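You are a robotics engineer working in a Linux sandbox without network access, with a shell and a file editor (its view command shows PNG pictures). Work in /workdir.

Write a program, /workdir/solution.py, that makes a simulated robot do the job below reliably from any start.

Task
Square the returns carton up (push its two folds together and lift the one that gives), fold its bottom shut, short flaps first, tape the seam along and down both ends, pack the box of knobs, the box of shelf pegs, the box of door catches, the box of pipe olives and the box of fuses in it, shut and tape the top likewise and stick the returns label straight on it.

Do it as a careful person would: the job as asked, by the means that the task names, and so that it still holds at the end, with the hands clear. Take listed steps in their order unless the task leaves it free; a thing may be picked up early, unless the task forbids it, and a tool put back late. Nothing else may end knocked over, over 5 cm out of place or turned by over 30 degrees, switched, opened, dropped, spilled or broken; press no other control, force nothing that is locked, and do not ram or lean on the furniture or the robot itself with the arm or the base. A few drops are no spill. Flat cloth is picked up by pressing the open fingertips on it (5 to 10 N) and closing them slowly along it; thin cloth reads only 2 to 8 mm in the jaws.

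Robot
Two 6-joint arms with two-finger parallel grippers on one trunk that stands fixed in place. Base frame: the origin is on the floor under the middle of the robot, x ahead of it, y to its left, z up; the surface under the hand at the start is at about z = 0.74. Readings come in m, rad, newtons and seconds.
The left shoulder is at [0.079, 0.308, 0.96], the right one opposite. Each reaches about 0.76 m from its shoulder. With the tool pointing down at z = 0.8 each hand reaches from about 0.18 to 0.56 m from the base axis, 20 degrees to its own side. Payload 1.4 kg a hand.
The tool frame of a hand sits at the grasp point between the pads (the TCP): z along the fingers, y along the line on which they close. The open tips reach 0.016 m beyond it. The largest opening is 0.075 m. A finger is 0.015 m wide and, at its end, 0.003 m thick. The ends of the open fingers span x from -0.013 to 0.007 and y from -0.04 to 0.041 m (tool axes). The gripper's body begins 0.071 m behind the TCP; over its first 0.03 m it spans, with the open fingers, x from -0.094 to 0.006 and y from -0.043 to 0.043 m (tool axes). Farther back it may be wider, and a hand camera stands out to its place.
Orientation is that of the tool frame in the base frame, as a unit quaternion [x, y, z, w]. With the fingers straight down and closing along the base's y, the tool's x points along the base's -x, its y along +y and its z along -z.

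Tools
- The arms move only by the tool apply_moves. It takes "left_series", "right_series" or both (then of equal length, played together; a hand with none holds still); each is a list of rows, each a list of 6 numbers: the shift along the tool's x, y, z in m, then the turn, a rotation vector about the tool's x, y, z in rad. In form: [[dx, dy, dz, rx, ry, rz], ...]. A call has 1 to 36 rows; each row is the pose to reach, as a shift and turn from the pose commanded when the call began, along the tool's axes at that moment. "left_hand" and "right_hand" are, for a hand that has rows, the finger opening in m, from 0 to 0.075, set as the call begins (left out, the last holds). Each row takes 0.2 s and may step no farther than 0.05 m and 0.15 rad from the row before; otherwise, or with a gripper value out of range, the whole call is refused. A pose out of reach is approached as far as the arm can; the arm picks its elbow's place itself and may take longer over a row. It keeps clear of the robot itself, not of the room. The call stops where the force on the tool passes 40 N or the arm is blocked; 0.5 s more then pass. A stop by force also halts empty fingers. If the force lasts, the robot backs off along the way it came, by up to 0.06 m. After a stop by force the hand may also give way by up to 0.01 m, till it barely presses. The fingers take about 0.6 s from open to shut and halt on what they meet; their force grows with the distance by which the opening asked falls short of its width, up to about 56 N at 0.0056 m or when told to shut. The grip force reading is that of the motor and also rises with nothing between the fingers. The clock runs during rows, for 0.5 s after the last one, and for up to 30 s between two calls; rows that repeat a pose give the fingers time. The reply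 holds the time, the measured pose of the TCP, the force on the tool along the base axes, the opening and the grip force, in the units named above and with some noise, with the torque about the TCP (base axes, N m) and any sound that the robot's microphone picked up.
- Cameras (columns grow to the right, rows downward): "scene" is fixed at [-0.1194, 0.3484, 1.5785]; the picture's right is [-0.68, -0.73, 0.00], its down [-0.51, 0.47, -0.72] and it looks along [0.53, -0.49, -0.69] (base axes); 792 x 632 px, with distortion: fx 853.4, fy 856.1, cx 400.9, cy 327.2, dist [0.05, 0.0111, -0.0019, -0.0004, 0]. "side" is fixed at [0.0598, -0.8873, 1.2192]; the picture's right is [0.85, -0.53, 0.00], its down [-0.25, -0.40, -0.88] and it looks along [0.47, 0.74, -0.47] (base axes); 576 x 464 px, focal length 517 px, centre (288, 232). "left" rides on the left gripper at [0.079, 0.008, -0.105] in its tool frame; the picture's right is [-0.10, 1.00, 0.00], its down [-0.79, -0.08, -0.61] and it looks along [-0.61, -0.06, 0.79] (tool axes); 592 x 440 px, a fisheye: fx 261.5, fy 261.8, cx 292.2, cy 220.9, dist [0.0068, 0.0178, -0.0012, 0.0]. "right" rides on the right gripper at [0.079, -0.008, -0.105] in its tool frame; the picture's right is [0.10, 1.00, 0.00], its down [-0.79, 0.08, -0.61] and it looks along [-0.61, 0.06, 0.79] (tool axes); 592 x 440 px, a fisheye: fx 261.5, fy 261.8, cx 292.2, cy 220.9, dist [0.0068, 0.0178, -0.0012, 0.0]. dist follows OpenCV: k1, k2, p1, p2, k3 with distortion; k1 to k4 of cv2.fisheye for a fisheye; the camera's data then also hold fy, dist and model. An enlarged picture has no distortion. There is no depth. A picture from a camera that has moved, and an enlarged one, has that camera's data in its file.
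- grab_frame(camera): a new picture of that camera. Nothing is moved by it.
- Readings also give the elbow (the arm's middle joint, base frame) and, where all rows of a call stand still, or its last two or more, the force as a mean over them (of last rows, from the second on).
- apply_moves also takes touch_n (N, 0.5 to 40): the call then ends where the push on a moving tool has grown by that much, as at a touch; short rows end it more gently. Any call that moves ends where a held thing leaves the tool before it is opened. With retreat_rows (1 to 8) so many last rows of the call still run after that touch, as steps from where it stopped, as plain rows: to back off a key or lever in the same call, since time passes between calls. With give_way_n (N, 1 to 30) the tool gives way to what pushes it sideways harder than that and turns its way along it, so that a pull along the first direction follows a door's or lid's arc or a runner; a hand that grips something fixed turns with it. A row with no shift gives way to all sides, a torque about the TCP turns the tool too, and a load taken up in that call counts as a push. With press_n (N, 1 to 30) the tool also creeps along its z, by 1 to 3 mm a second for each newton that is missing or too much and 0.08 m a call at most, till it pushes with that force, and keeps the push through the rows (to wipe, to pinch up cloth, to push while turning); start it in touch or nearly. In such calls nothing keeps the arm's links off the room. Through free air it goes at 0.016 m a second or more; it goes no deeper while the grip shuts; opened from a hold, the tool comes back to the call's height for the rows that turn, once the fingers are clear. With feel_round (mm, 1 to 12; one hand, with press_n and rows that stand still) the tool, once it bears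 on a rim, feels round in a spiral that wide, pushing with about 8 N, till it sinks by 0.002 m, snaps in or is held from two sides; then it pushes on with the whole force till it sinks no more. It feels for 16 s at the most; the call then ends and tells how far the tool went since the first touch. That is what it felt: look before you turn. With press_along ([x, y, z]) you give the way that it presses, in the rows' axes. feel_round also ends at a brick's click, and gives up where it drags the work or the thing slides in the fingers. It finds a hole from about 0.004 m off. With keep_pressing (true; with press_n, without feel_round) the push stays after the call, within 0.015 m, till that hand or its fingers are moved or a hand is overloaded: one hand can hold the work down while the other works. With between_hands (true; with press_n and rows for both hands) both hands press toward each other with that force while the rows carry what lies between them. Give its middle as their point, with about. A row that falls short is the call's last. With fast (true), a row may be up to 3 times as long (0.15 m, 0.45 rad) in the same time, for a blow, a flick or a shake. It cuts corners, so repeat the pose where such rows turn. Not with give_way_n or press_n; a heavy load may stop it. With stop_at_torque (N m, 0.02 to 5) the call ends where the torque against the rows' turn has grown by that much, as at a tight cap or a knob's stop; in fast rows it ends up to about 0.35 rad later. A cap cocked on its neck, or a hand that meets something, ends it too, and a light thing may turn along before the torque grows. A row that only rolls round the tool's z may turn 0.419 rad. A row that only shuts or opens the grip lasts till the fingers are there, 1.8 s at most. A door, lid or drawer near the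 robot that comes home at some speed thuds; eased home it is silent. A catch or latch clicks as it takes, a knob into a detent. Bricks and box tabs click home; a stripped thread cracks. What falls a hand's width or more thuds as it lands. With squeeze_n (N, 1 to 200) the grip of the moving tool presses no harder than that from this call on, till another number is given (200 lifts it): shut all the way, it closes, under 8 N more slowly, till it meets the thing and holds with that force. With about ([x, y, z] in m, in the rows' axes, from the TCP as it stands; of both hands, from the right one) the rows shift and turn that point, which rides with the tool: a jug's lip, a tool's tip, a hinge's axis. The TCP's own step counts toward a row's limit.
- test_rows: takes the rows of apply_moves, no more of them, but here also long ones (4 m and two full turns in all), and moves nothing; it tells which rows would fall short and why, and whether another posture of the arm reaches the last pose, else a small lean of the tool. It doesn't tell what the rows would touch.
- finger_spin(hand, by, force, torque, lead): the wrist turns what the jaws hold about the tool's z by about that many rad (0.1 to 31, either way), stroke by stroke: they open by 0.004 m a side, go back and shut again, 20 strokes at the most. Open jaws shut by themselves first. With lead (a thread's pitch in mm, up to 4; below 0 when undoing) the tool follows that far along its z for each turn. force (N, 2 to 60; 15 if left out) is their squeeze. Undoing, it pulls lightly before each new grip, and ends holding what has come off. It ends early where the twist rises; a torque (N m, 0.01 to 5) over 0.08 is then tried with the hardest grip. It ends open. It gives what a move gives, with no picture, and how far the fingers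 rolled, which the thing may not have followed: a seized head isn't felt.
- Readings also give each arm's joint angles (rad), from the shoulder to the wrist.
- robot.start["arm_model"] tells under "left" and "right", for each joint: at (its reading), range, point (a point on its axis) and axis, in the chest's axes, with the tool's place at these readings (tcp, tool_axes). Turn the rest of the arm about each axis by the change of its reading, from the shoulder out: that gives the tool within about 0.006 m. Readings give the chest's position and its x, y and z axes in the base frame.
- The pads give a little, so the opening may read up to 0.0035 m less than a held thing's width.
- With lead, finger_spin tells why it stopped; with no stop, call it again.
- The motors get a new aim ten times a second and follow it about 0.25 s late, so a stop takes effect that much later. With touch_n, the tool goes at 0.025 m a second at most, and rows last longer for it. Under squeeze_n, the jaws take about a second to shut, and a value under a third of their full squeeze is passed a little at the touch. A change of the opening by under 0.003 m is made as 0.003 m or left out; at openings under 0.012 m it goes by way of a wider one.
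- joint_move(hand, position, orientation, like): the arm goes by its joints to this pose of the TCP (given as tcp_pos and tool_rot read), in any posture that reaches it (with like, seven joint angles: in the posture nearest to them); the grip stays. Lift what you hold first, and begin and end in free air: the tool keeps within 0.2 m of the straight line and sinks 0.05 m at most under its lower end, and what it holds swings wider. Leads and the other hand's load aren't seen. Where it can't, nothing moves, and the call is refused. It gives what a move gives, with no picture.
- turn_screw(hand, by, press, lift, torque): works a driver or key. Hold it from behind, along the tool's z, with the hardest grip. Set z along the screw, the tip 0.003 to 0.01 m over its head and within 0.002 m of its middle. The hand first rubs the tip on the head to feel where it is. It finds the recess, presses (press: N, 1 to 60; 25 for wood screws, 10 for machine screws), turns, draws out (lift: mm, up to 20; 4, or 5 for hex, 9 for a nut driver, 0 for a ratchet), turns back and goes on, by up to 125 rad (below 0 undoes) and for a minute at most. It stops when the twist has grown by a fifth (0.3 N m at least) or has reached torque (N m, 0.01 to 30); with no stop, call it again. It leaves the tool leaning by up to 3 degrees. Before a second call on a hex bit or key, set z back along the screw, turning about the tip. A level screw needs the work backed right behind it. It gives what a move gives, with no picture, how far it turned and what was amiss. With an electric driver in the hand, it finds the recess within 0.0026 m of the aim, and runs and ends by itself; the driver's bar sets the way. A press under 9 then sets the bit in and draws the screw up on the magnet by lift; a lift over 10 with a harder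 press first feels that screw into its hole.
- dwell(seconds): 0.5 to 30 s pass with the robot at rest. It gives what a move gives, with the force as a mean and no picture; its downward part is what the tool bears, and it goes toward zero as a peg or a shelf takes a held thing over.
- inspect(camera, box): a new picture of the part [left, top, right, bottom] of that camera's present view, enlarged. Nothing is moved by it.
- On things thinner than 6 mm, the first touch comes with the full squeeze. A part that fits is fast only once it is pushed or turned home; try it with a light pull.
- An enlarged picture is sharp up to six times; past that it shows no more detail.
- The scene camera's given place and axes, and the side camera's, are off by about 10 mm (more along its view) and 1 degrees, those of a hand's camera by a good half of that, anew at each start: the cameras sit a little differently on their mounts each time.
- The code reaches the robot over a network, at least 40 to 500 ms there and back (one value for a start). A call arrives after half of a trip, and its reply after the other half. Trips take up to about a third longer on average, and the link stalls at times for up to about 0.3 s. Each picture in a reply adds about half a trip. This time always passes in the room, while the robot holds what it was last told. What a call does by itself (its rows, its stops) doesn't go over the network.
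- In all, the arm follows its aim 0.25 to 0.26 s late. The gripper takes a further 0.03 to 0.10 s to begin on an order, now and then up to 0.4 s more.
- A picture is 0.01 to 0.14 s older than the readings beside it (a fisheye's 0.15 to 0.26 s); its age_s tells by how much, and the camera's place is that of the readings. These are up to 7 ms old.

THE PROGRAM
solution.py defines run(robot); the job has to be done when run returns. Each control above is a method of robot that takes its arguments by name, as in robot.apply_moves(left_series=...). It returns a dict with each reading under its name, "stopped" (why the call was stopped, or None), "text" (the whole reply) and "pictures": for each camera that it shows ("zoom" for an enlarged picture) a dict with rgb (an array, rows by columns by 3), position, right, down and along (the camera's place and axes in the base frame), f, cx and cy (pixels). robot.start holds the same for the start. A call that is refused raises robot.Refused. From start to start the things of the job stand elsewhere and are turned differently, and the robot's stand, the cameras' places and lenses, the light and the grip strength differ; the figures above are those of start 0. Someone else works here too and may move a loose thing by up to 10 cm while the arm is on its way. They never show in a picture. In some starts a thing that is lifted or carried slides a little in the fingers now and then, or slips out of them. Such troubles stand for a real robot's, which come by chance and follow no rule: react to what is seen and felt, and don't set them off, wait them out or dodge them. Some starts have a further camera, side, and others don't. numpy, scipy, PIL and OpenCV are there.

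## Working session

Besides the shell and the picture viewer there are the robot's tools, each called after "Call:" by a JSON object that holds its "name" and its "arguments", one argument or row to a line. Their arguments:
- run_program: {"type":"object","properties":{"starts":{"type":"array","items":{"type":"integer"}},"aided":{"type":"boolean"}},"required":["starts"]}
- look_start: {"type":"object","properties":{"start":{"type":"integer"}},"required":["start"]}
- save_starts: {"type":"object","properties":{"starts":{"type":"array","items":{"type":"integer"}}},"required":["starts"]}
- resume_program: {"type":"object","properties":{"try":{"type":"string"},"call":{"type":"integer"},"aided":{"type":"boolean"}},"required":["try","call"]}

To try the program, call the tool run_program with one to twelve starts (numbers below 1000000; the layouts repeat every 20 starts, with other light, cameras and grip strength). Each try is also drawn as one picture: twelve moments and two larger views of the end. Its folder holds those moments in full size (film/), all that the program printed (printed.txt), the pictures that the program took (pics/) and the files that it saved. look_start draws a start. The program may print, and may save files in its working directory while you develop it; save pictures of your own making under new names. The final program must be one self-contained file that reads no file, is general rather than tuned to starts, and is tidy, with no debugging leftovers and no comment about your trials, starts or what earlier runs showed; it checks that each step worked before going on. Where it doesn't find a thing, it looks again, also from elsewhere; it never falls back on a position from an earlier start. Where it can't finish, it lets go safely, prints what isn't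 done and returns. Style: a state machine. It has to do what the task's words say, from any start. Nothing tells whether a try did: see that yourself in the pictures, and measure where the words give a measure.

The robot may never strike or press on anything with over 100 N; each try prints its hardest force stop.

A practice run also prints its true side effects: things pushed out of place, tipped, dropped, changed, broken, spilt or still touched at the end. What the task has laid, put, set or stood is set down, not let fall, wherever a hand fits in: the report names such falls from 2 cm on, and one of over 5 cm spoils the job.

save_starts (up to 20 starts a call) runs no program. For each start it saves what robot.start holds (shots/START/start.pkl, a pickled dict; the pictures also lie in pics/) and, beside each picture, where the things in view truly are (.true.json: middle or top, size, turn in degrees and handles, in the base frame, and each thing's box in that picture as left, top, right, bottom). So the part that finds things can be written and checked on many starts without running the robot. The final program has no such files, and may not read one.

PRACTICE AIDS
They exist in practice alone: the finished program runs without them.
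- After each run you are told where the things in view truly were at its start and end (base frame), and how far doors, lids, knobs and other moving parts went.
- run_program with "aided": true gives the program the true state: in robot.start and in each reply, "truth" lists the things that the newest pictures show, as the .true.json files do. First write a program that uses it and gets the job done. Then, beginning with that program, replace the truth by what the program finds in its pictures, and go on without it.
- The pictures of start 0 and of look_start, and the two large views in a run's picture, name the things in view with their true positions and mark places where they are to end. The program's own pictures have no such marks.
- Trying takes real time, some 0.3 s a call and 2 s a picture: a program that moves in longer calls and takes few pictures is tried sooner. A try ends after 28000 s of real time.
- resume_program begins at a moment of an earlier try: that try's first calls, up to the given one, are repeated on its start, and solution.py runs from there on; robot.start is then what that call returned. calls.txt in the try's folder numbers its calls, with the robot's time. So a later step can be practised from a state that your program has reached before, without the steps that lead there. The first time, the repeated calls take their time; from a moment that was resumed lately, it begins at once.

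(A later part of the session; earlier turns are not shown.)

```bash
cd /workdir && cat src/c_motion.py src/d_things.py
```

```text
# ----------------------------------------------------------------------------
# Moving the arms.
# ----------------------------------------------------------------------------
ROW_TIME, ROW_SHIFT, ROW_TURN, ROWS = 0.2, 0.049, 0.148, 36


class Slipped(Trouble):
    """A held thing has left the fingers."""


class Path:
    """Poses for a tool, and how it is to push in each: with a force at a point of the tool, and a twist."""

    def __init__(self, poses, force=NOWHERE, point=TIP, twist=NOWHERE):
        self.poses = np.reshape(poses, (-1, 4, 4))
        force = np.broadcast_to(force, (len(self.poses), 3))
        self.wrench = np.hstack([force, twist + np.cross(along(self.poses, point), force)])


class Arm:
    """One arm: where it is, where it is meant to be, and what it holds."""

    def __init__(self, hand, reply):
        self.hand = hand
        self.linkage = AS_READ[hand]
        self.read(reply)
        self.rest()
        self.let_go()

    def read(self, reply):
        R = Rotation.from_quat(reply[self.hand + "_tool_rot"]).as_matrix()
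        self.reported = pose(reply[self.hand + "_tcp_pos"], R)
        self.joints = AS_READ[self.hand].inverse(self.reported)[0]
        self.angles = reply[self.hand + "_joint angles"]
        self.width = reply[self.hand + "_gripper_width"]

    def rest(self):
        """Takes the present posture for the one that is commanded."""
        self.meant = self.sent = self.joints
        self.wrench, self.trend, self.trim = np.zeros((3, 6))

    def take(self, weight, middle, balls=NO_BALLS):
        self.weight, self.middle, self.held = weight, middle, balls

    def let_go(self):
        self.take(0.0, NOWHERE)

    @property
    def now(self):
        return self.linkage.forward(self.joints)

    @property
    def goal(self):
        return self.linkage.forward(self.meant)

    def balls(self, Q=None, width=None):
        return self.linkage.balls(self.joints if Q is None else Q, self.width if width is None else width, self.held)

    def bearing(self, poses, wrench):
        """The postures for some poses, and those to command so that the soft joints hold them under load."""
        Q = self.linkage.inverse(poses)[0]
        load = np.concatenate(np.broadcast_arrays(Z, np.cross(along(poses, self.middle), Z)), -1) * self.weight
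        return Q, Q + self.linkage.torques(Q, wrench + load) / STIFFNESS

    def commands(self, poses, wrench):
        """The postures to command for a row of poses, each joint led by as much as friction holds it back."""
        Q, loaded = self.bearing(poses, wrench)
        trends = []
        for step in np.diff(np.vstack([self.meant, Q]), axis=0):
            self.trend = np.clip(self.trend + step / 0.006, -1, 1)
            trends.append(self.trend)
        self.meant, self.wrench = Q[-1], wrench[-1]
        return np.clip(loaded + FRICTION_LAG * trends + self.trim, JOINT_LOW, JOINT_HIGH)


class Motion:
    """Plans free ways for the two arms, and turns poses in the base frame into rows."""

    def __init__(self, robot):
        self.robot = robot
        self.arms = {hand: Arm(hand, robot.start) for hand in HANDS}
        self.room = dict(FIXTURES)
        self.heard = []

    def read(self, reply):
        for arm in self.arms.values():
            arm.read(reply)
        self.heard += [sound.strip() for sound in str(reply.get("heard") or "").split(",") if sound]
        self.reply = reply  # DEV
        return reply

    def blocks(self, but=()):
        return [b for name, blocks in self.room.items() if name not in but for b in blocks]

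    def rate(self, hand, poses, width=0.0, but=(), solid=(), held=NO_BALLS, wrench=None, **exempt):
        """How well an arm can take each row of poses: about its least gap, in m, or below zero."""
        arm = self.arms[hand]
        Q, spare = arm.linkage.inverse(poses)
        if wrench is not None:
            loaded = arm.bearing(poses, wrench)[1]
            spare = np.minimum(spare, 0.05 + np.minimum(loaded - JOINT_LOW, JOINT_HIGH - loaded).min(-1))
        spare = np.atleast_1d(spare.min(-1))
        score, reached = spare - 1, spare > 0.04
        if reached.any():
            balls = arm.linkage.balls(Q.reshape(-1, *Q.shape[-2:])[reached], width, held)
            gaps = gaps_of(balls, [*self.blocks(but), *solid], **exempt)
            score[reached] = np.minimum(gaps.min(-1), 0.08 * spare[reached])
        return score

    def move(self, paths, speed=0.1, turn=0.7, grip=None, hold=0, **options):
        """Takes each hand of paths through its poses, all in step, and sets the grips that are named."""
        paths = {hand: path if isinstance(path, Path) else Path(path) for hand, path in paths.items()}
        count = max([len(path.poses) for path in paths.values()] + [1])
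        ways, lengths = {}, np.zeros(count)
        for hand in {*paths, *(grip or ())}:
            arm = self.arms[hand]
            poses, wrench = arm.goal[None], arm.wrench[None]
            if hand in paths:
                poses, wrench = np.concatenate([poses, paths[hand].poses]), np.vstack([wrench, paths[hand].wrench])
            index = np.minimum(np.arange(count + 1), len(poses) - 1)
            ways[hand] = poses[index], wrench[index]
            told = arm.linkage.forward(arm.bearing(*ways[hand])[1])
            distance, angle = gap(told[:-1], told[1:])
            lengths = np.max([lengths, distance / (speed * ROW_TIME), angle / (turn * ROW_TIME)], 0)
        marks = np.concatenate([[0], np.cumsum(lengths + 1e-6)])
        stops = [0] + [marks[i + 1] for i in range(count) if i == count - 1 or lengths[i:i + 2].max() > 1]
        rows = np.concatenate([np.linspace(a, b, math.ceil(b - a) + 1)[1:] for a, b in zip(stops, stops[1:])])
        place = np.interp(np.pad(rows, (0, hold), "edge"), marks, np.arange(count + 1))
        i = np.minimum(place.astype(int), count - 1)
        s = place - i
        self.send({hand: self.arms[hand].commands(between(poses[i], poses[i + 1], s),
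                                                  wrench[i] + times(s, wrench[i + 1] - wrench[i]))
                   for hand, (poses, wrench) in ways.items()}, grip, **options)

    def send(self, postures, grip=None, **options):
        """Plays rows of postures, with more of them between those that lie too far apart."""
        postures = {hand: np.vstack([self.arms[hand].sent, Q]) for hand, Q in postures.items()}
        while True:
            poses = {hand: AS_READ[hand].forward(Q) for hand, Q in postures.items()}
            steps = [np.maximum(*np.divide(gap(T[:-1], T[1:]), [[ROW_SHIFT], [ROW_TURN]])) for T in poses.values()]
            long = np.flatnonzero(np.max(steps, 0) > 1)
            if not len(long):
                break
            postures = {hand: np.insert(Q, long + 1, (Q[long] + Q[long + 1]) / 2, 0) for hand, Q in postures.items()}
        call = {hand + "_hand": float(width) for hand, width in (grip or {}).items()}
        first = 0
        while first < len(steps[0]):
            rows = {hand: inv(T[first]) @ T[first + 1:first + 1 + ROWS] for hand, T in poses.items()}
            wide = np.max([gap(S, pose())[1] for S in rows.values()], 0) > 2.6
            n = int(np.argmax(wide)) if wide.any() else len(wide)
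            for hand, S in rows.items():
                call[hand + "_series"] = np.hstack([origin(S), rotvec(S[:, :3, :3])])[:n].round(6).tolist()
            reply = self.read(self.robot.apply_moves(**call, **options))
            first, call = first + n, {}
            for hand, Q in postures.items():
                self.arms[hand].sent = Q[first]
            self.trace(postures, first == len(steps[0]))  # DEV
            self.check(reply, postures)

    def check(self, reply, hands):
        """Raises Trouble if a call was cut short, with the commanded poses known again."""
        short = [key for key in reply if key.startswith(("left hand", "right hand"))]
        if not reply["stopped"] and not short:
            return
        for hand in hands:
            arm = self.arms[hand]
            arm.rest()
            if short or hand not in reply["stopped"]:
                self.anchor(arm)
        why = reply["stopped"] or short[0]
        raise (Slipped if "left the tool" in why else Trouble)(why.split(";")[0])

    def anchor(self, arm):
        """Commands an arm to stay where it is."""
        turn = Rotation.from_matrix(arm.reported[:3, :3]).as_quat()
        try:
            self.read(self.robot.joint_move(hand=arm.hand, position=origin(arm.reported).tolist(),
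                                            orientation=turn.tolist(), like=arm.angles))
        except self.robot.Refused:
            arm.rest()

    def grip(self, widths, hold=2, **options):
        self.move({}, grip=widths, hold=hold, **options)

    def settle(self, *hands, within=0.002):
        """Takes up what the joints' friction has left of the way to the poses that are meant."""
        for _ in range(2):
            postures = {}
            for arm in map(self.arms.get, hands):
                distance, angle = gap(arm.now, arm.goal)
                if max(distance, 0.1 * angle) > within:
                    left = np.clip(arm.meant - arm.joints, -0.06, 0.06)
                    trend = np.where(np.abs(left) > 0.002, np.sign(left), arm.trend)
                    arm.trim = arm.trim + np.where(trend * arm.trend > 0, left, 0)
                    arm.trend = trend
                    postures[arm.hand] = arm.commands(arm.goal[None], arm.wrench[None]).repeat(2, 0)
            if postures:
                self.send(postures)

    def way(self, hand, T, width, other, margin):
        """Postures along a free way to a pose, with the other arm in the posture given; or None."""
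        arm, solid, partner = self.arms[hand], self.blocks(), self.arms[OTHER[hand]].balls(other)
        goal = np.clip(arm.linkage.inverse(T)[0], JOINT_LOW, JOINT_HIGH)
        if gaps_of(arm.balls(goal, width), [], other=partner) < 0.002:
            return None
        return route(arm.meant, goal, lambda Q: gaps_of(arm.balls(Q, width), solid, other=partner), margin)

    def travel(self, goals, grip=None, margin=0.025, speed=0.23):
        """Goes to poses through free air, round whatever is in the way: both arms at once where they can."""
        grip = grip or {}
        widths = {hand: max(self.arms[hand].width, grip.get(hand, 0)) for hand in goals}
        orders = [list(goals), list(goals)[::-1]][:len(goals)]
        for order, margin in [(order, m) for m in (margin, margin / 2, margin / 5) for order in orders]:
            ways, other = {}, self.arms[OTHER[order[0]]].joints
            for hand in order:
                ways[hand] = self.way(hand, goals[hand], widths[hand], other, margin)
                if ways[hand] is None:
                    break
                other = ways[hand][-1]
            else:
                break
        else:
            raise Trouble("an arm finds no free way")
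        turns = [{hand: Q} for hand, Q in ways.items()]
        if len(ways) == 2:
            count = max(map(len, ways.values()))
            both = {hand: ndimage.zoom(Q, (count / len(Q), 1), order=1) for hand, Q in ways.items()}
            left, right = (self.arms[hand].balls(both[hand], widths[hand]) for hand in HANDS)
            if off_balls(*left, *right).min() > margin:
                turns = [both]
        for postures in turns:
            for hand in postures:
                self.arms[hand].trim = np.zeros(6)
            self.move({hand: self.arms[hand].linkage.forward(Q) for hand, Q in postures.items()}, speed, 0.68,
                      {hand: grip[hand] for hand in postures if hand in grip}, hold=1)

    def calls(self):  # DEV
        return getattr(self.robot, "_n", 1) - 1 + getattr(self, "base", 0)  # DEV

    def trace(self, hands, last):  # DEV
        reply = self.reply  # DEV
        s = f"[{self.calls()}] t={reply['time_s']:.1f}"  # DEV
        for h in sorted(hands):  # DEV
            arm = self.arms[h]  # DEV
            e = (origin(arm.now) - origin(arm.goal)) * 1000 * last  # DEV
            a = deg(gap(arm.now, arm.goal)[1]) * last  # DEV
            s += f" {h[0]} p={(origin(arm.now) * 1000).round().astype(int).tolist()} e={e.round().astype(int).tolist()} a={a:.0f} F={np.round(reply[h + '_force']).astype(int).tolist()} w={arm.width * 1000:.0f}".replace(", ", ",")  # DEV
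        s += "".join(f" | {k}: {v}" for k, v in reply.items() if v and not k.startswith(("left_", "right_", "chest", "text", "time_s", "pictures", "truth", "stops so", "stopped in")) and "joints allow" not in k)  # DEV
        note("   ", s[:300])  # DEV


# ----------------------------------------------------------------------------
# The things of the job. Colours are ranges of brightness, hue (degrees) and strength; see class View.
# ----------------------------------------------------------------------------
class Colour:
    def __init__(self, bright, hue, strength):
        self.bright, self.hue, self.strength = bright, hue, strength

    def __call__(self, tones):
        """How well some tones fit, from 0 to 1."""
        def within(value, low, high, soft):
            return np.clip(np.minimum(value - low, high - value) / soft + 0.5, 0, 1)

        bright, red, yellow = np.moveaxis(tones, -1, 0)
        half = (self.hue[1] - self.hue[0]) / 2
        hue = wrap(deg(np.arctan2(yellow, red)) - self.hue[0] - half, 360)
        return (within(bright, *self.bright, 0.3) * within(hue, -half - 4, half + 4, 8)
                * within(np.hypot(red, yellow), *self.strength, 0.1))


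class Thing:
    """Something made of blocks, with most of its colour round its heart. The parts named in round are drums."""
    round = ()
    heart = NOWHERE
    period = math.pi

    def __init__(self, T, size, colour):
        self.T, self.size, self.colour = T, np.asarray(size), colour

    def placed(self, T):
        thing = object.__new__(type(self))
        thing.__dict__.update(self.__dict__, T=T)
        return thing

    def moved(self, by):
        return self.placed(nudged(self.T, by))

    def blocks(self):
        return [block(self.T, *self.size)]

    def bounds(self):
        """Blocks to keep clear of; the first is the part that is gripped."""
        return self.blocks()

    def seamless(self):
        """For each block, those of its faces (-x, +x, -y, +y, -z, +z) whose edges don't show."""
        return np.zeros((len(self.blocks()), 6), bool)

    def surface(self, tones):
        """How much some tones look like the thing."""
        return self.colour(tones)

    def likeness(self, inner, outer, part):
        """How much the tones on the two sides of a step in a picture look like those at the thing's edge."""
        return self.colour(inner) * (1 - self.colour(outer))


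# The tape gun's frame: origin in the roller's middle, x from the handle to the roller, y toward the roll,
# z up when it lies on its side plate.
GUN_HEIGHT, ROLLER = 0.029, 0.012
GUN_MIDDLE, HANDLE, HUB = vec(-0.14, 0.045, 0), vec(-0.233, 0.0335, 0), vec(-0.106, 0.059, 0)
RED = Colour((3.2, 5.4), (20, 44), (0.7, 3))
TAPE = Colour((3.4, 5.4), (54, 74), (0.78, 3))


class Gun(Thing):
    round = (1, 2)
    heart = HUB
    period = 2 * math.pi
    weight, middle, squeeze = 4.0, GUN_MIDDLE, 200

    def __init__(self):
        super().__init__(pose((0, 0, TABLE + GUN_HEIGHT)), (0.31, 0.02, 0.058), RED)

    def blocks(self):
        return [block(self.T @ pose(HANDLE), 0.124, 0.019, 0.028),
                block(self.T @ pose(HUB), 0.073, 0.073, 0.05), block(self.T @ pose(HUB), 0.1075, 0.1075, 0.048)]

    def bounds(self):
        return [block(self.T @ pose(HANDLE), 0.124, 0.02, 0.03), block(self.T @ pose((-0.072, 0.05, 0)), 0.168, 0.124, 0.058)]

    def balls(self):
        return np.array([(0, 0, z, 0.013) for z in (-0.016, 0.016)] + [(-0.035, 0.015, 0, 0.026)]
                        + [(*(HUB + 0.027 * heading(a)), 0.031) for a in np.arange(6) * math.pi / 3]
                        + [(x, HANDLE[1], 0, 0.018) for x in (-0.18, -0.215, -0.25, -0.282)])

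    def likeness(self, inner, outer, part):
        return np.where(part == 2, TAPE(inner), RED(inner) * (1 - RED(outer)))


class HeldGun(Gun):
    """The gun in the fingers. It is moved along its own axes, and turned about the grip."""

    def __init__(self, tool, grip):
        super().__init__()
        self.T, self.pivot = tool @ inv(grip), pose(origin(grip))

    def moved(self, by):
        return self.placed(self.T @ nudged(self.pivot, by) @ inv(self.pivot))


# The carton's frame: origin in the middle between its walls, x along the long walls, z along the tube.
# Sides 0 to 3 face +x, +y, -x and -y. Ends are 1 (toward +z) and -1. A flap's angle is 0 when it
# stands straight and a right angle when it is shut.
LENGTH, WIDTH, BOARD = 0.24, 0.17, 0.0036
HINGE = (0.047, 0.0505)
FLAP, SLIT = 0.0862, 0.003
SHORT, LONG = (0, 2), (1, 3)
SHUT, FLAT = math.pi / 2, rad(2)
LID = HINGE[1] + BOARD / 2
CARTON_WEIGHT = 1.1
KRAFT = Colour((3.0, 5.5), (50, 74), (0.3, 1.0))


class Carton(Thing):
    def __init__(self, T, corner=SHUT, flaps=None):
        super().__init__(T, (LENGTH, WIDTH, 2 * LID), KRAFT)
        self.corner = corner
        self.flaps = flaps or {(end, side): 0.0 for end in (1, -1) for side in range(4)}

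    def folded(self, sides, angle):
        return Carton(self.T, self.corner, {**self.flaps, **{(1, side): angle for side in sides}})

    def moved(self, by):
        """The carton shifted and turned by six numbers, then sheared by one and its flaps folded by eight."""
        flaps = {key: angle + more for (key, angle), more in zip(self.flaps.items(), by[7:])}
        return Carton(nudged(self.T, by), self.corner + by[6], flaps)

    def upended(self):
        """The same carton, counted from its other end."""
        flaps = {(end, side): self.flaps[-end, -side % 4] for end, side in self.flaps}
        return Carton(self.T @ np.diag([1.0, -1, -1, 1]), math.pi - self.corner, flaps)

    def wall(self, side):
        """A wall's pose: origin in its middle, x along it, y inward, z along the tube."""
        c, s = math.cos(self.corner), math.sin(self.corner)
        ax, ay, mx, my = ((c, s, LENGTH, 0), (-1, 0, c * WIDTH, s * WIDTH))[side % 2]
        k = 1 if side < 2 else -1
        return self.T @ [[k * ax, -k * ay, 0, k * (mx + ay * BOARD) / 2], [k * ay, k * ax, 0, k * (my - ax * BOARD) / 2],
                         [0, 0, 1, 0], [0, 0, 0, 1]]

    def hinge(self, side, end=1):
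        return self.wall(side) @ [[end, 0, 0, 0], [0, 1, 0, 0], [0, 0, end, end * HINGE[side % 2]], [0, 0, 0, 1]]

    def flap(self, side, angle):
        """A flap's pose: origin in the middle of its hinge, x along that, y out of its inner face, z to its edge."""
        return self.hinge(side) @ pose(R=rot(-X, angle))

    def blocks(self):
        """Each side's wall and its two flaps."""
        out = []
        for side in range(4):
            span = (WIDTH, LENGTH)[side % 2]
            out.append((self.wall(side), np.array([span / 2, BOARD / 2, HINGE[side % 2]])))
            for end in (1, -1):
                c, s = math.cos(self.flaps[end, side]), math.sin(self.flaps[end, side])
                T = self.hinge(side, end) @ [[1, 0, 0, 0], [0, c, s, s * FLAP / 2], [0, -s, c, c * FLAP / 2], [0, 0, 0, 1]]
                out.append((T, np.array([span / 2 - SLIT, BOARD / 2, FLAP / 2])))
        return out

    def seamless(self):
        out = np.zeros((12, 6), bool)
        out[::3, 4:] = True
        for side in range(4):
            bend = self.corner if side % 2 == 0 else math.pi - self.corner
            out[3 * side, :2] = bend < 0.4, math.pi - bend < 0.4
            for i, end in ((1, 1), (2, -1)):
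                out[3 * side + i, 4] = abs(self.flaps[end, side]) < 0.4
        return out

    def likeness(self, inner, outer, part):
        return 0.1 + 0.9 * KRAFT(inner)

    def grounded(self):
        """The carton raised or lowered till it rests on the table."""
        return self.placed(raised(self.T, TABLE - corners(self.blocks())[:, 2].min()))


def flat_carton(x, y, yaw):
    return Carton(lying(x, y, 0, yaw) @ pose(R=rot(X, SHUT)), FLAT).grounded()


BOXES = {"knobs": ((0.085, 0.045, 0.036), Colour((3, 5.4), (-75, -20), (0.22, 3))),
         "shelf pegs": ((0.07, 0.045, 0.03), Colour((3, 5.4), (120, 190), (0.24, 3))),
         "door catches": ((0.09, 0.04, 0.034), Colour((3.3, 5.4), (46, 64), (0.9, 3))),
         "pipe olives": ((0.06, 0.042, 0.032), Colour((3, 5.4), (220, 255), (0.3, 3))),
         "fuses": ((0.065, 0.04, 0.028), Colour((3.3, 5.4), (75, 92), (0.9, 3)))}
PRINT = Colour((3.9, 6), (-200, 200), (-1, 0.27))
WHITE = Colour((4.7, 6), (-200, 200), (-1, 0.25))
WOOD = Colour((4.2, 5.6), (54, 80), (0.28, 0.85))


class Box(Thing):
    """One of the small boxes: coloured, with white print."""
    weight, middle, squeeze = 1.0, NOWHERE, 15

    def __init__(self, name):
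        size, colour = BOXES[name]
        super().__init__(pose((0, 0, TABLE + size[2] / 2)), size, colour)
        self.faded = Colour(colour.bright, colour.hue, (0.8 * colour.strength[0], 3))

    def balls(self):
        return np.array([(k * (self.size[0] / 2 - 0.017), 0, 0, 0.024) for k in (-1, 0, 1)])

    def surface(self, tones):
        return np.maximum(self.colour(tones), 0.6 * PRINT(tones))

    def likeness(self, inner, outer, part):
        return np.maximum(self.faded(inner), 0.7 * PRINT(inner)) * (1 - self.colour(outer)) * (1 - 0.7 * PRINT(outer))


class Label(Thing):
    """The label on its feeder. Its x runs from the end that stands out to the end that sticks."""

    def __init__(self):
        super().__init__(pose((0, 0, TABLE + 0.075)), (0.114, 0.076, 0.0004), WHITE)

    def bounds(self):
        return [self.blocks()[0], block(self.T @ pose((0.026, 0, -0.038)), 0.106, 0.12, 0.074)]
```

```bash
cd /workdir && cat src/e_sight.py src/f_eyes.py
```

```text
# ----------------------------------------------------------------------------
# Pictures, and the outlines of things in them.
# ----------------------------------------------------------------------------
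TONES = np.array([[1 / 3, 1, 0.5], [1 / 3, -1, 0.5], [1 / 3, 0, -1]], np.float32)
EDGES = [(a, b, sa, sb) for a, b in ((0, 1), (1, 2), (0, 2)) for sa in (-1, 1) for sb in (-1, 1)]


class View:
    """A picture and its camera. Its tones are brightness, redness and yellowness, as logarithms; the last two
    give a colour's hue and strength."""

    def __init__(self, picture, camera):
        self.camera = camera
        R = np.column_stack([picture[key] for key in ("right", "down", "along")])
        self.T = self.given = pose(picture["position"], Rotation.from_matrix(R).as_matrix())
        self.f = vec(picture["f"], picture.get("fy", picture["f"]))
        self.centre = vec(picture["cx"], picture["cy"])
        self.fisheye = picture.get("model") == "fisheye"
        self.dist = np.array(picture.get("dist", np.zeros(5)), float)
        self.size = vec(*picture["rgb"].shape[1::-1])
        self.tone = np.log(cv2.GaussianBlur(picture["rgb"].astype(np.float32), (0, 0), 0.7) + 8) @ TONES
        self.screen = NO_BALLS
        self.rgb = picture["rgb"]  # DEV

    def project(self, P):
        x, y, z = np.moveaxis((P - origin(self.T)) @ self.T[:3, :3], -1, 0)
        k = self.dist
        if self.fisheye:
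            r = np.hypot(x, y) + 1e-12
            t = np.arctan2(r, z)
            s = t * (1 + t * t * (k[0] + t * t * (k[1] + t * t * (k[2] + t * t * k[3])))) / r
            a, b = x * s, y * s
        else:
            a, b = x / np.maximum(z, 1e-3), y / np.maximum(z, 1e-3)
            r2 = np.minimum(a * a + b * b, 1.5)
            s = 1 + r2 * (k[0] + r2 * (k[1] + r2 * k[4]))
            a, b = a * s + 2 * k[2] * a * b + k[3] * (r2 + 2 * a * a), b * s + k[2] * (r2 + 2 * b * b) + 2 * k[3] * a * b
        return np.stack([a, b], -1) * self.f + self.centre

    def inside(self, uv, margin=3):
        ok = (uv > margin).all(-1) & (uv < self.size - 1 - margin).all(-1)
        if self.fisheye:
            ok &= norm(uv - self.centre) < self.size[0] / 2 - 8 - margin
        return ok

    def read(self, uv):
        """The tones at some places."""
        flat = np.ascontiguousarray(uv.reshape(-1, 2), np.float32)
        rows = np.resize(flat, (len(flat) // 1000 + 1, 1000, 2))
        out = cv2.remap(self.tone, rows, None, cv2.INTER_LINEAR, borderMode=cv2.BORDER_REPLICATE)
        return out.reshape(-1, 3)[:len(flat)].reshape(*uv.shape[:-1], 3)

    def hidden(self, P, blocks=(), slack=0.003):
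        """Which points lie behind the robot or behind one of some blocks."""
        eye = origin(self.T)
        far = norm(P - eye)
        rays = (P - eye) / far[:, None]
        to = self.screen[:, :3] - eye
        ahead = rays @ to.T
        out = ((ahead > 0) & (ahead < far[:, None]) & (dot(to, to) - ahead ** 2 < self.screen[:, 3] ** 2)).any(1)
        for T, half in blocks:
            start, way = (eye - origin(T)) @ T[:3, :3], rays @ T[:3, :3] + 1e-12
            a, b = (-half - start) / way, (half - start) / way
            enter, leave = np.minimum(a, b).max(1), np.maximum(a, b).min(1)
            out |= (enter + 2e-4 < leave) & (enter > 0) & (enter < far - slack)
        return out

    def sample(self, P, blocks=()):
        """The tones at some points, and which of those are in sight."""
        uv = self.project(P)
        return self.read(uv), self.inside(uv) & ~self.hidden(P.reshape(-1, 3), blocks).reshape(P.shape[:-1])

    def ridges(self, reach):
        """For eight directions, how much more of an edge lies within some pixels of each place than is usual there."""
        smooth = cv2.GaussianBlur(self.tone, (0, 0), 1.0)
        gx, gy = (cv2.Sobel(smooth, cv2.CV_32F, k, 1 - k) / 8 for k in (1, 0))
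        xx, xy, yy = (cv2.GaussianBlur(dot(a, b), (0, 0), 1.5) for a, b in ((gx, gx), (gx, gy), (gy, gy)))
        out = []
        for angle in np.arange(8) * math.pi / 4:
            across = np.maximum(0, (xx - yy) * math.cos(angle) + 2 * xy * math.sin(angle) - 0.6 * (xx + yy))
            near = cv2.dilate(across / (0.4 * (xx + yy) + 1e-4), np.ones((2 * reach + 1,) * 2))
            out.append(near - cv2.blur(near, (8 * reach + 1,) * 2))
        return np.array(out)


def rim(half, eye, step):
    """Points of a drum's rim on the end that faces an eye, with the ways along the rim and into the drum."""
    out = heading(np.linspace(0, 2 * math.pi, max(12, int(6.3 * half[0] / step)), endpoint=False))
    return out * half[0] + Z * half[2] * np.sign(eye[2]), np.cross(Z, out), -out


def contour(half, eye, step, seamless):
    """Points of a block's outline as an eye sees it, with the ways along the outline and into the block."""
    found = []
    for a, b, sa, sb in EDGES:
        c = 3 - a - b
        n = int(2 * half[c] / step + 0.3)
        if (sa * eye[a] > half[a]) != (sb * eye[b] > half[b]) and half[c] > 0.004 \
                and not seamless[2 * a + (sa > 0)] and not seamless[2 * b + (sb > 0)]:
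            edge = np.zeros((3, n, 3))
            edge[0, :, a], edge[0, :, b], edge[1, :, c] = sa * half[a], sb * half[b], 1
            edge[2] = -edge[0] / math.hypot(half[a], half[b])
            edge[0, :, c] = ((np.arange(n) + 0.5) * 2 / max(n, 1) - 1) * half[c]
            found.append(edge)
    return np.concatenate(found + [np.zeros((3, 0, 3))], 1)


class Outline:
    """Points on the edges of a thing that a camera sees, with the normals that point off the thing."""

    def __init__(self, view, thing, others=(), spacing=9):
        blocks, seamless, found = thing.blocks(), thing.seamless(), []
        for i, (T, half) in enumerate(blocks):
            eye = (origin(view.T) - origin(T)) @ T[:3, :3]
            step = min(max(0.004, spacing * norm(eye) / min(view.f[0], 1000)), half.max() / 3)
            found.append(rim(half, eye, step) if i in thing.round else contour(half, eye, step, seamless[i]))
        part = np.concatenate([np.full(len(edges[0]), i) for i, edges in enumerate(found)])
        local, ahead, inward = (np.concatenate(v) for v in zip(*found))
        T = np.array([T for T, _ in blocks])[part]
        P = at(T, local)
        uv = view.project(P)
        normal = unit(view.project(P + 1e-3 * along(T, ahead)) - uv)[:, ::-1] * (1, -1)
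        normal = times(-np.sign(dot(view.project(P + 1e-3 * along(T, inward)) - uv, normal) + 1e-12), normal)
        solid = [b for i, b in enumerate(blocks) if i not in thing.round]
        keep = view.inside(uv) & ~view.hidden(P, [*solid, *others])
        self.view, self.thing = view, thing
        self.part, self.local, self.P, self.uv, self.normal = (v[keep] for v in (part, local, P, uv, normal))
        self.scale = view.f[0] / norm(self.P - origin(view.T))
        self.blur = np.hypot(0.6, 0.0008 * self.scale)

    def slopes(self, changes):
        """How many pixels each point moves off the thing as the camera is nudged, and as the thing's parts change."""
        g = columns(*(dot(self.view.project(self.P + 1e-5 * e) - self.uv, self.normal) / 1e-5 for e in (X, Y, Z)))
        camera = -np.hstack([g, np.cross(self.P - origin(self.view.T), g)])
        return camera, dot(at(changes[:, self.part], self.local), g).T

    def steps(self, reach):
        """For each point, the likeliest steps in the picture across its edge: how far off they lie and their weights."""
        pitch = np.maximum(0.7, 0.0005 * self.scale)
        n = int(np.clip(np.max(reach / pitch, initial=0), 6, 90)) + 6
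        across = np.arange(-n, n + 1) * pitch[:, None]
        line = self.uv[:, None] + across[..., None] * self.normal[:, None]
        tangent = self.normal[:, ::-1] * (1, -1) * pitch[:, None]
        tones = np.mean([self.view.read(line + k * tangent[:, None]) for k in (-5, -2.5, 0, 2.5, 5)], 0)
        slope = norm(ndimage.gaussian_filter1d(tones, 1.1, axis=1, order=1) * (1, 1.5, 1.5))
        low, mid, high = slope[:, 5:-7], slope[:, 6:-6], slope[:, 7:-5]
        place = across[:, 6:-6] + pitch[:, None] * np.clip((high - low) / (2 * (2 * mid - low - high) + 1e-9), -0.5, 0.5)
        beside = ndimage.uniform_filter1d(tones, 3, axis=1)
        weight = (mid > low) & (mid >= high) & self.view.inside(line[:, 6:-6])
        weight = weight * mid ** 2 / (mid ** 2 + 0.014 ** 2)
        weight = weight * self.thing.likeness(beside[:, 2:-10], beside[:, 10:-2], self.part[:, None])
        best = np.argsort(-weight, axis=1)[:, :6]
        return np.take_along_axis(place, best, 1), np.take_along_axis(weight, best, 1)

    def met(self, slack=1.0):
        """How well each point lies on a step in the picture."""
        place, weight = self.steps(3 * slack * self.blur)
        return (weight * np.exp(-0.5 * (place / (1.3 * slack * self.blur[:, None])) ** 2)).max(1)


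def evidence(met):
    """How much some points of an outline speak for it (above zero) or against it."""
    return float(np.log((met + 0.1) / 0.35).sum())


def consensus(J, place, weight, blur, mean, cov, starts):
    """The change that brings most points of an outline onto steps in the pictures, from several first guesses.
    Also gives what the pictures tell of that change, as an information matrix."""
    values, vectors = np.linalg.eigh(cov)
    root = (vectors * np.sqrt(np.maximum(values, 0)))[:, values > 1e-12]
    A, base = J @ root, J @ mean
    n = root.shape[1]
    z = np.random.default_rng(0).normal(size=(starts, n)) * np.linspace(0.3, 1.5, starts)[:, None]
    z[0] = np.linalg.lstsq(root, -mean, rcond=None)[0]
    spread = norm(A) * (0.5 if starts > 1 else 0)
    pairs = (A[:, :, None] * A[:, None, :]).reshape(len(A), n * n)
    for width in (1, 0.7, 0.5, 0.35, 0.25, 0.17, 0.1, 0.05, 0, 0, 0, 0):
        sigma = np.hypot(1.3 * blur, width * spread)
        off = (place - (z @ A.T + base)[..., None]) / sigma[:, None]
        met = weight * np.exp(-0.5 * np.minimum(off * off, 50))
        share = met / (met.sum(2, keepdims=True) + 0.08)
        trust = 0.25 * share.sum(2) / sigma ** 2
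        aim = dot(share, place) / (share.sum(2) + 1e-9) - base
        z = np.linalg.solve((trust @ pairs).reshape(-1, n, n) + np.eye(n), ((trust * aim) @ A)[..., None])[..., 0]
        if width == 0.17 and starts > 24:
            z = z[np.argsort(0.5 * dot(z, z) - 0.25 * np.log(1 + met.max(2) / 0.08).sum(1))[:starts // 2]]
    k = int(np.argmax(0.25 * np.log(1 + met.max(2) / 0.08).sum(1) - 0.5 * dot(z, z)))
    return mean + root @ z[k], (J.T * trust[k]) @ J


class Fit:
    """A thing fitted to its outlines in some views. The covariance is that of six nudges for each view's camera
    and then of the thing's own changes."""

    def __init__(self, views, thing, cov, others=(), starts=(40, 8, 1), first=None):
        cameras, n = [view.T for view in views], 6 * len(views)
        self.change = np.zeros(len(cov)) if first is None else np.concatenate([np.zeros(n), first])
        for count, share in zip(starts + (0,), (1, 0.4, 0.1, 0)[-len(starts) - 1:]):
            self.thing = thing.moved(self.change[n:])
            for i, view in enumerate(views):
                view.T = nudged(cameras[i], self.change[6 * i:])
            outlines = [Outline(view, self.thing, others) for view in views]
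            if not count:
                break
            parts = np.array([[T for T, _ in thing.moved(self.change[n:] + 1e-5 * e).blocks()]
                              for e in np.eye(len(cov) - n + 1, len(cov) - n)])
            rows = []
            for i, outline in enumerate(outlines):
                J = np.zeros((len(outline.uv), len(cov)))
                J[:, 6 * i:6 * i + 6], J[:, n:] = outline.slopes((parts[:-1] - parts[-1]) / 1e-5)
                rows.append((J, *outline.steps(3 * share * np.sqrt(dot(J @ cov, J))), outline.blur))
            step, self.information = consensus(*map(np.concatenate, zip(*rows)), -self.change, cov, count)
            self.change = self.change + step
        self.met = [outline.met() for outline in outlines]
        self.part = np.concatenate([outline.part for outline in outlines])
        self.count = len(self.part)
        self.share = float((np.concatenate(self.met) > 0.3).sum() / max(self.count, 1))
        self.evidence = evidence(np.concatenate(self.met))
        self.cameras = [view.T for view in views]  # DEV
        for view, T in zip(views, cameras):
            view.T = T


def search(views, thing, reach, turns, count=5):
    """The likeliest few places for a thing within some reach of where it is, turned about the vertical."""
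    line = np.arange(-reach, reach + 1e-6, 0.01)
    shifts = np.hstack([*choices(line, line), np.zeros((len(line) ** 2, 1))])
    score = np.zeros((len(turns), len(shifts)))
    for view in views:
        ridges = view.ridges(int(np.clip(0.008 * view.f[0] / norm(origin(view.T) - origin(thing.T)), 3, 12)))
        screen, view.screen = view.screen, NO_BALLS
        for k, turn in enumerate(turns):
            outline = Outline(view, thing.placed(nudged(thing.T, vec(0, 0, 0, 0, 0, turn))), spacing=24)
            uv = view.project(outline.P + shifts[:, None])
            way = np.round(yaw_of(outline.normal) * 8 / math.pi).astype(int) % 8
            u, v = np.moveaxis(np.clip(uv, 0, view.size - 1).astype(int), -1, 0)
            score[k] += (ridges[way, v, u] * view.inside(uv)).sum(1)
        view.screen = screen
    cube = score.reshape(len(turns), len(line), len(line))
    peaks = np.flatnonzero(cube == ndimage.maximum_filter(cube, 3))
    best = zip(*np.unravel_index(peaks[np.argsort(-score.flat[peaks])[:count]], score.shape))
    return [thing.placed(nudged(thing.T, np.append(shifts[i], (0, 0, turns[k])))) for k, i in best]


# ----------------------------------------------------------------------------
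# Knowing where things are. One Kalman filter holds the errors of both arms and of the fixed cameras,
# and the carton, which is what they are measured by.
# ----------------------------------------------------------------------------
SPAN = {"left": slice(0, 17), "right": slice(17, 34), "scene": slice(34, 40), "side": slice(40, 46)}
CARTON = slice(46, 61)
ARM_DOUBT = np.concatenate([[0.01] * 3, [0.015] * 2, rad([1, 1, 1, 4, 2, 4]), [0.006] * 3, [0.01] * 3])
CAMERA_DOUBT = vec(0.012, 0.012, 0.012, 0.015, 0.015, 0.015)
HAND_PLAY = vec(0.0015, 0.0015, 0.0015, 0.004, 0.004, 0.004)


def doubt(shift, turn, height=0.001, tilt=0.004):
    """How far off a pose may be."""
    return vec(shift, shift, height, tilt, tilt, turn)


def carton_doubt(shift, turn, shear=0.02, flaps=None, **more):
    """How far off the carton may be; flaps tells it for some of those at its upper end."""
    return np.concatenate([doubt(shift, turn, **more), [shear], [(flaps or {}).get(side, 0.03) for side in range(4)], [0.02] * 4])


def nudge_between(A, B):
    return np.concatenate([origin(B) - origin(A), rotvec(B[..., :3, :3] @ np.swapaxes(A[..., :3, :3], -1, -2))], -1)


def ground(x_range, y_range, z, step):
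    """A level grid of points."""
    xs, ys = (np.arange(low, high + 1e-6, step) for low, high in (x_range, y_range))
    return vec(xs[:, None], ys, z)


def mosaic(views, P, colour, blocks=()):
    """How much of a colour the views see at each of some points, and how many views see it."""
    total, count = np.zeros((2, *P.shape[:-1]))
    for view in views:
        tones, seen = view.sample(P, blocks)
        total, count = total + colour(tones) * seen, count + seen
    return total / (count + 0.2), count


class Eyes:
    def __init__(self, motion):
        self.motion, self.arms = motion, motion.arms
        self.errors = np.zeros(CARTON.start)
        self.cov = np.diag(np.concatenate([ARM_DOUBT, ARM_DOUBT, CAMERA_DOUBT, CAMERA_DOUBT, np.zeros(15)]) ** 2)
        self.carton = None
        pictures = motion.robot.start["pictures"]
        self.fixed = {name: self.view(pictures[name], name) for name in ("scene", "side") if name in pictures}
        if self.fixed.get("side") and getattr(motion.robot, "no_side", False): del self.fixed["side"]  # DEV

    def take(self, camera, P=None):
        """A new view; with some points, an enlarged one that holds them."""
        if P is None:
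            reply = self.motion.robot.grab_frame(camera=camera)
        else:
            whole = self.aligned(self.fixed[camera])
            uv = whole.project(P)
            middle = np.clip((uv.min(0) + uv.max(0)) / 2, 0, whole.size)
            half = whole.size * np.clip((np.ptp(uv, axis=0) / whole.size).max() / 2 + 0.06, 0.1, 0.5)
            middle = np.clip(middle, half, whole.size - half)
            reply = self.motion.robot.inspect(camera=camera, box=[int(v) for v in (*middle - half, *middle + half)])
        self.motion.read(reply)
        self.truth = {t["name"]: t for t in reply.get("truth", [])}  # DEV
        return self.view(next(iter(reply["pictures"].values())), camera)

    def view(self, picture, camera):
        view = View(picture, camera)
        view.arms = {hand: (arm.joints, arm.width, arm.held) for hand, arm in self.arms.items()}
        if camera in HANDS:
            view.mounted = inv(self.arms[camera].reported) @ view.given
        view.call = self.motion.calls()  # DEV
        return self.aligned(view)

    @staticmethod
    def camera(view, errors):
        if view.camera in HANDS:
            return Linkage(view.camera, errors).camera(view.arms[view.camera][0], view.mounted)
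        return nudged(view.given, errors)

    def aligned(self, view):
        """The view with its camera, and the robot in it, where they are now thought to have been."""
        view.T = self.camera(view, self.errors[SPAN[view.camera]])
        balls = {hand: np.column_stack(self.arms[hand].linkage.balls(*state)) for hand, state in view.arms.items()}
        view.screen = np.vstack([np.delete(b, CAMERA, 0) if hand == view.camera else b for hand, b in balls.items()])
        return view

    def expect(self, carton, sigma):
        """Says where the carton should be now, and how far off that may be."""
        self.carton = carton
        self.cov[CARTON], self.cov[:, CARTON] = 0, 0
        self.cov[CARTON, CARTON] = np.diag(sigma ** 2)
        self.motion.room["carton"] = carton.blocks()

    def loosen(self, sigma):
        self.cov[CARTON, CARTON] += np.diag(sigma ** 2)

    def fit(self, views, others=(), **options):
        """The carton fitted to some views, without yet being believed."""
        M = np.zeros((6 * len(views) + 15, len(self.cov)))
        M[-15:, CARTON] = np.eye(15)
        play = np.zeros(len(M))
        for i, view in enumerate(map(self.aligned, views)):
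            errors = self.errors[SPAN[view.camera]]
            moved = np.array([self.camera(view, errors + 1e-5 * e) for e in np.eye(len(errors))])
            M[6 * i:6 * i + 6, SPAN[view.camera]] = nudge_between(view.T, moved).T / 1e-5
            play[6 * i:6 * i + 6] = HAND_PLAY * (1 if view.camera in HANDS else 0.15)
        cov = M @ self.cov @ M.T + np.diag(play ** 2 + 1e-11)
        fit = Fit(views, self.carton, cov, others, **options)
        fit.M, fit.cov = M, cov
        return fit

    def believe(self, fit):
        spread = self.cov @ fit.M.T
        self.errors = self.errors + (spread @ np.linalg.solve(fit.cov, fit.change))[:CARTON.start]
        told = np.linalg.solve(np.eye(len(fit.cov)) + fit.information @ fit.cov, fit.information)
        self.cov -= spread @ (told + told.T) @ spread.T / 2
        self.carton = fit.thing
        self.motion.room["carton"] = self.carton.blocks()
        for hand, arm in self.arms.items():
            arm.linkage = Linkage(hand, self.errors[SPAN[hand]])

    def pin(self):
        """Lets the carton's present place and heading define the frame that everything is counted in."""
        known = CARTON.start + np.array([0, 1, 5])
        self.cov -= self.cov[:, known] @ np.linalg.solve(self.cov[np.ix_(known, known)], self.cov[known])

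    def gains(self, hand, Q):
        """How much a look from each of some postures would tell of an arm's errors."""
        errors = self.errors[SPAN[hand]]
        moved = np.array([Linkage(hand, errors + 1e-5 * e).camera(Q) for e in np.eye(17)])
        M = np.moveaxis(nudge_between(Linkage(hand, errors).camera(Q), moved) / 1e-5 / (2 * HAND_PLAY), 0, -1)
        return np.linalg.slogdet(np.eye(6) + M @ self.cov[SPAN[hand], SPAN[hand]] @ np.swapaxes(M, 1, 2))[1]

    def refine(self, thing, views, sigma, others=(), **options):
        """A thing other than the carton, fitted to the views that show it best."""
        P = corners(thing.blocks())
        worth = [view.sample(P, others)[1].mean() ** 2 * math.sqrt(view.f[0]) / norm(origin(view.T) - P.mean(0)) for view in views]
        views = [views[i] for i in np.argsort(worth)[::-1][:3]]
        play = [HAND_PLAY * (0.4 if view.camera in HANDS else 1) for view in views]
        return Fit(views, thing, np.diag(np.concatenate([*play, sigma]) ** 2), others, **options)

    def locate(self, thing, views, x_range, y_range, others=()):
        """Finds a thing by its colour within some bounds, at its height and turned any way; or None."""
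        step, z = 0.005, origin(thing.T)[2]
        P = ground(x_range, y_range, z, step)
        shown = mosaic(views, P, thing.colour, others)[0]
        blobs = ndimage.gaussian_filter(shown, 0.018 / step) - ndimage.gaussian_filter(shown, 0.06 / step)
        peaks = np.flatnonzero((blobs == ndimage.maximum_filter(blobs, 13)) & (blobs > max(0.01, 0.3 * blobs.max())))
        centred = thing.placed(pose(-thing.heart))
        body = np.concatenate([at(T, np.hstack(choices(*[np.linspace(-0.9, 0.9, 6)] * 2, [0])) * half)
                               for T, half in centred.blocks()[:2]])
        line = np.arange(-8, 9) * step
        dx, dy, yaw = choices(line, line, np.arange(0, thing.period, rad(10)))
        cells = np.moveaxis(at(lying(dx, dy, 0, yaw), body)[..., :2] / step + 50, -1, 0)
        fits = []
        for x, y, _ in P.reshape(-1, 3)[peaks[np.argsort(-blobs.flat[peaks])[:3]]]:
            patch = np.array([ground((x - 0.25, x + 0.25), (y - 0.25, y + 0.25), z + k * thing.size[2], step) for k in (-0.4, 0.4)])
            cover = ndimage.map_coordinates(mosaic(views, patch, thing.surface, others)[0].mean(0), cells, order=1).mean(1)
            for _ in range(4):
                k = int(np.argmax(cover))
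                guess = thing.placed(lying(x + dx[k, 0], y + dy[k, 0], z, yaw[k, 0]) @ centred.T)
                fits.append(self.refine(guess, views, doubt(0.006, 0.12), others, starts=(16, 4)))
                cover[((np.hypot(dx - dx[k], dy - dy[k]) < 0.016) & (np.abs(wrap(yaw - yaw[k], thing.period)) < 0.4))[:, 0]] = 0
            if max(fit.share for fit in fits) > 0.65:
                break
        best = max(fits, key=lambda fit: (fit.share - 0.2) * math.sqrt(fit.count), default=None)
        if best:
            best = self.refine(best.thing, views, doubt(0.003, 0.06), others, starts=(16, 1))
        self.last = best  # DEV
        return thing.placed(level(best.thing.T, z)) if best and best.count >= 12 and best.share > 0.33 else None
```

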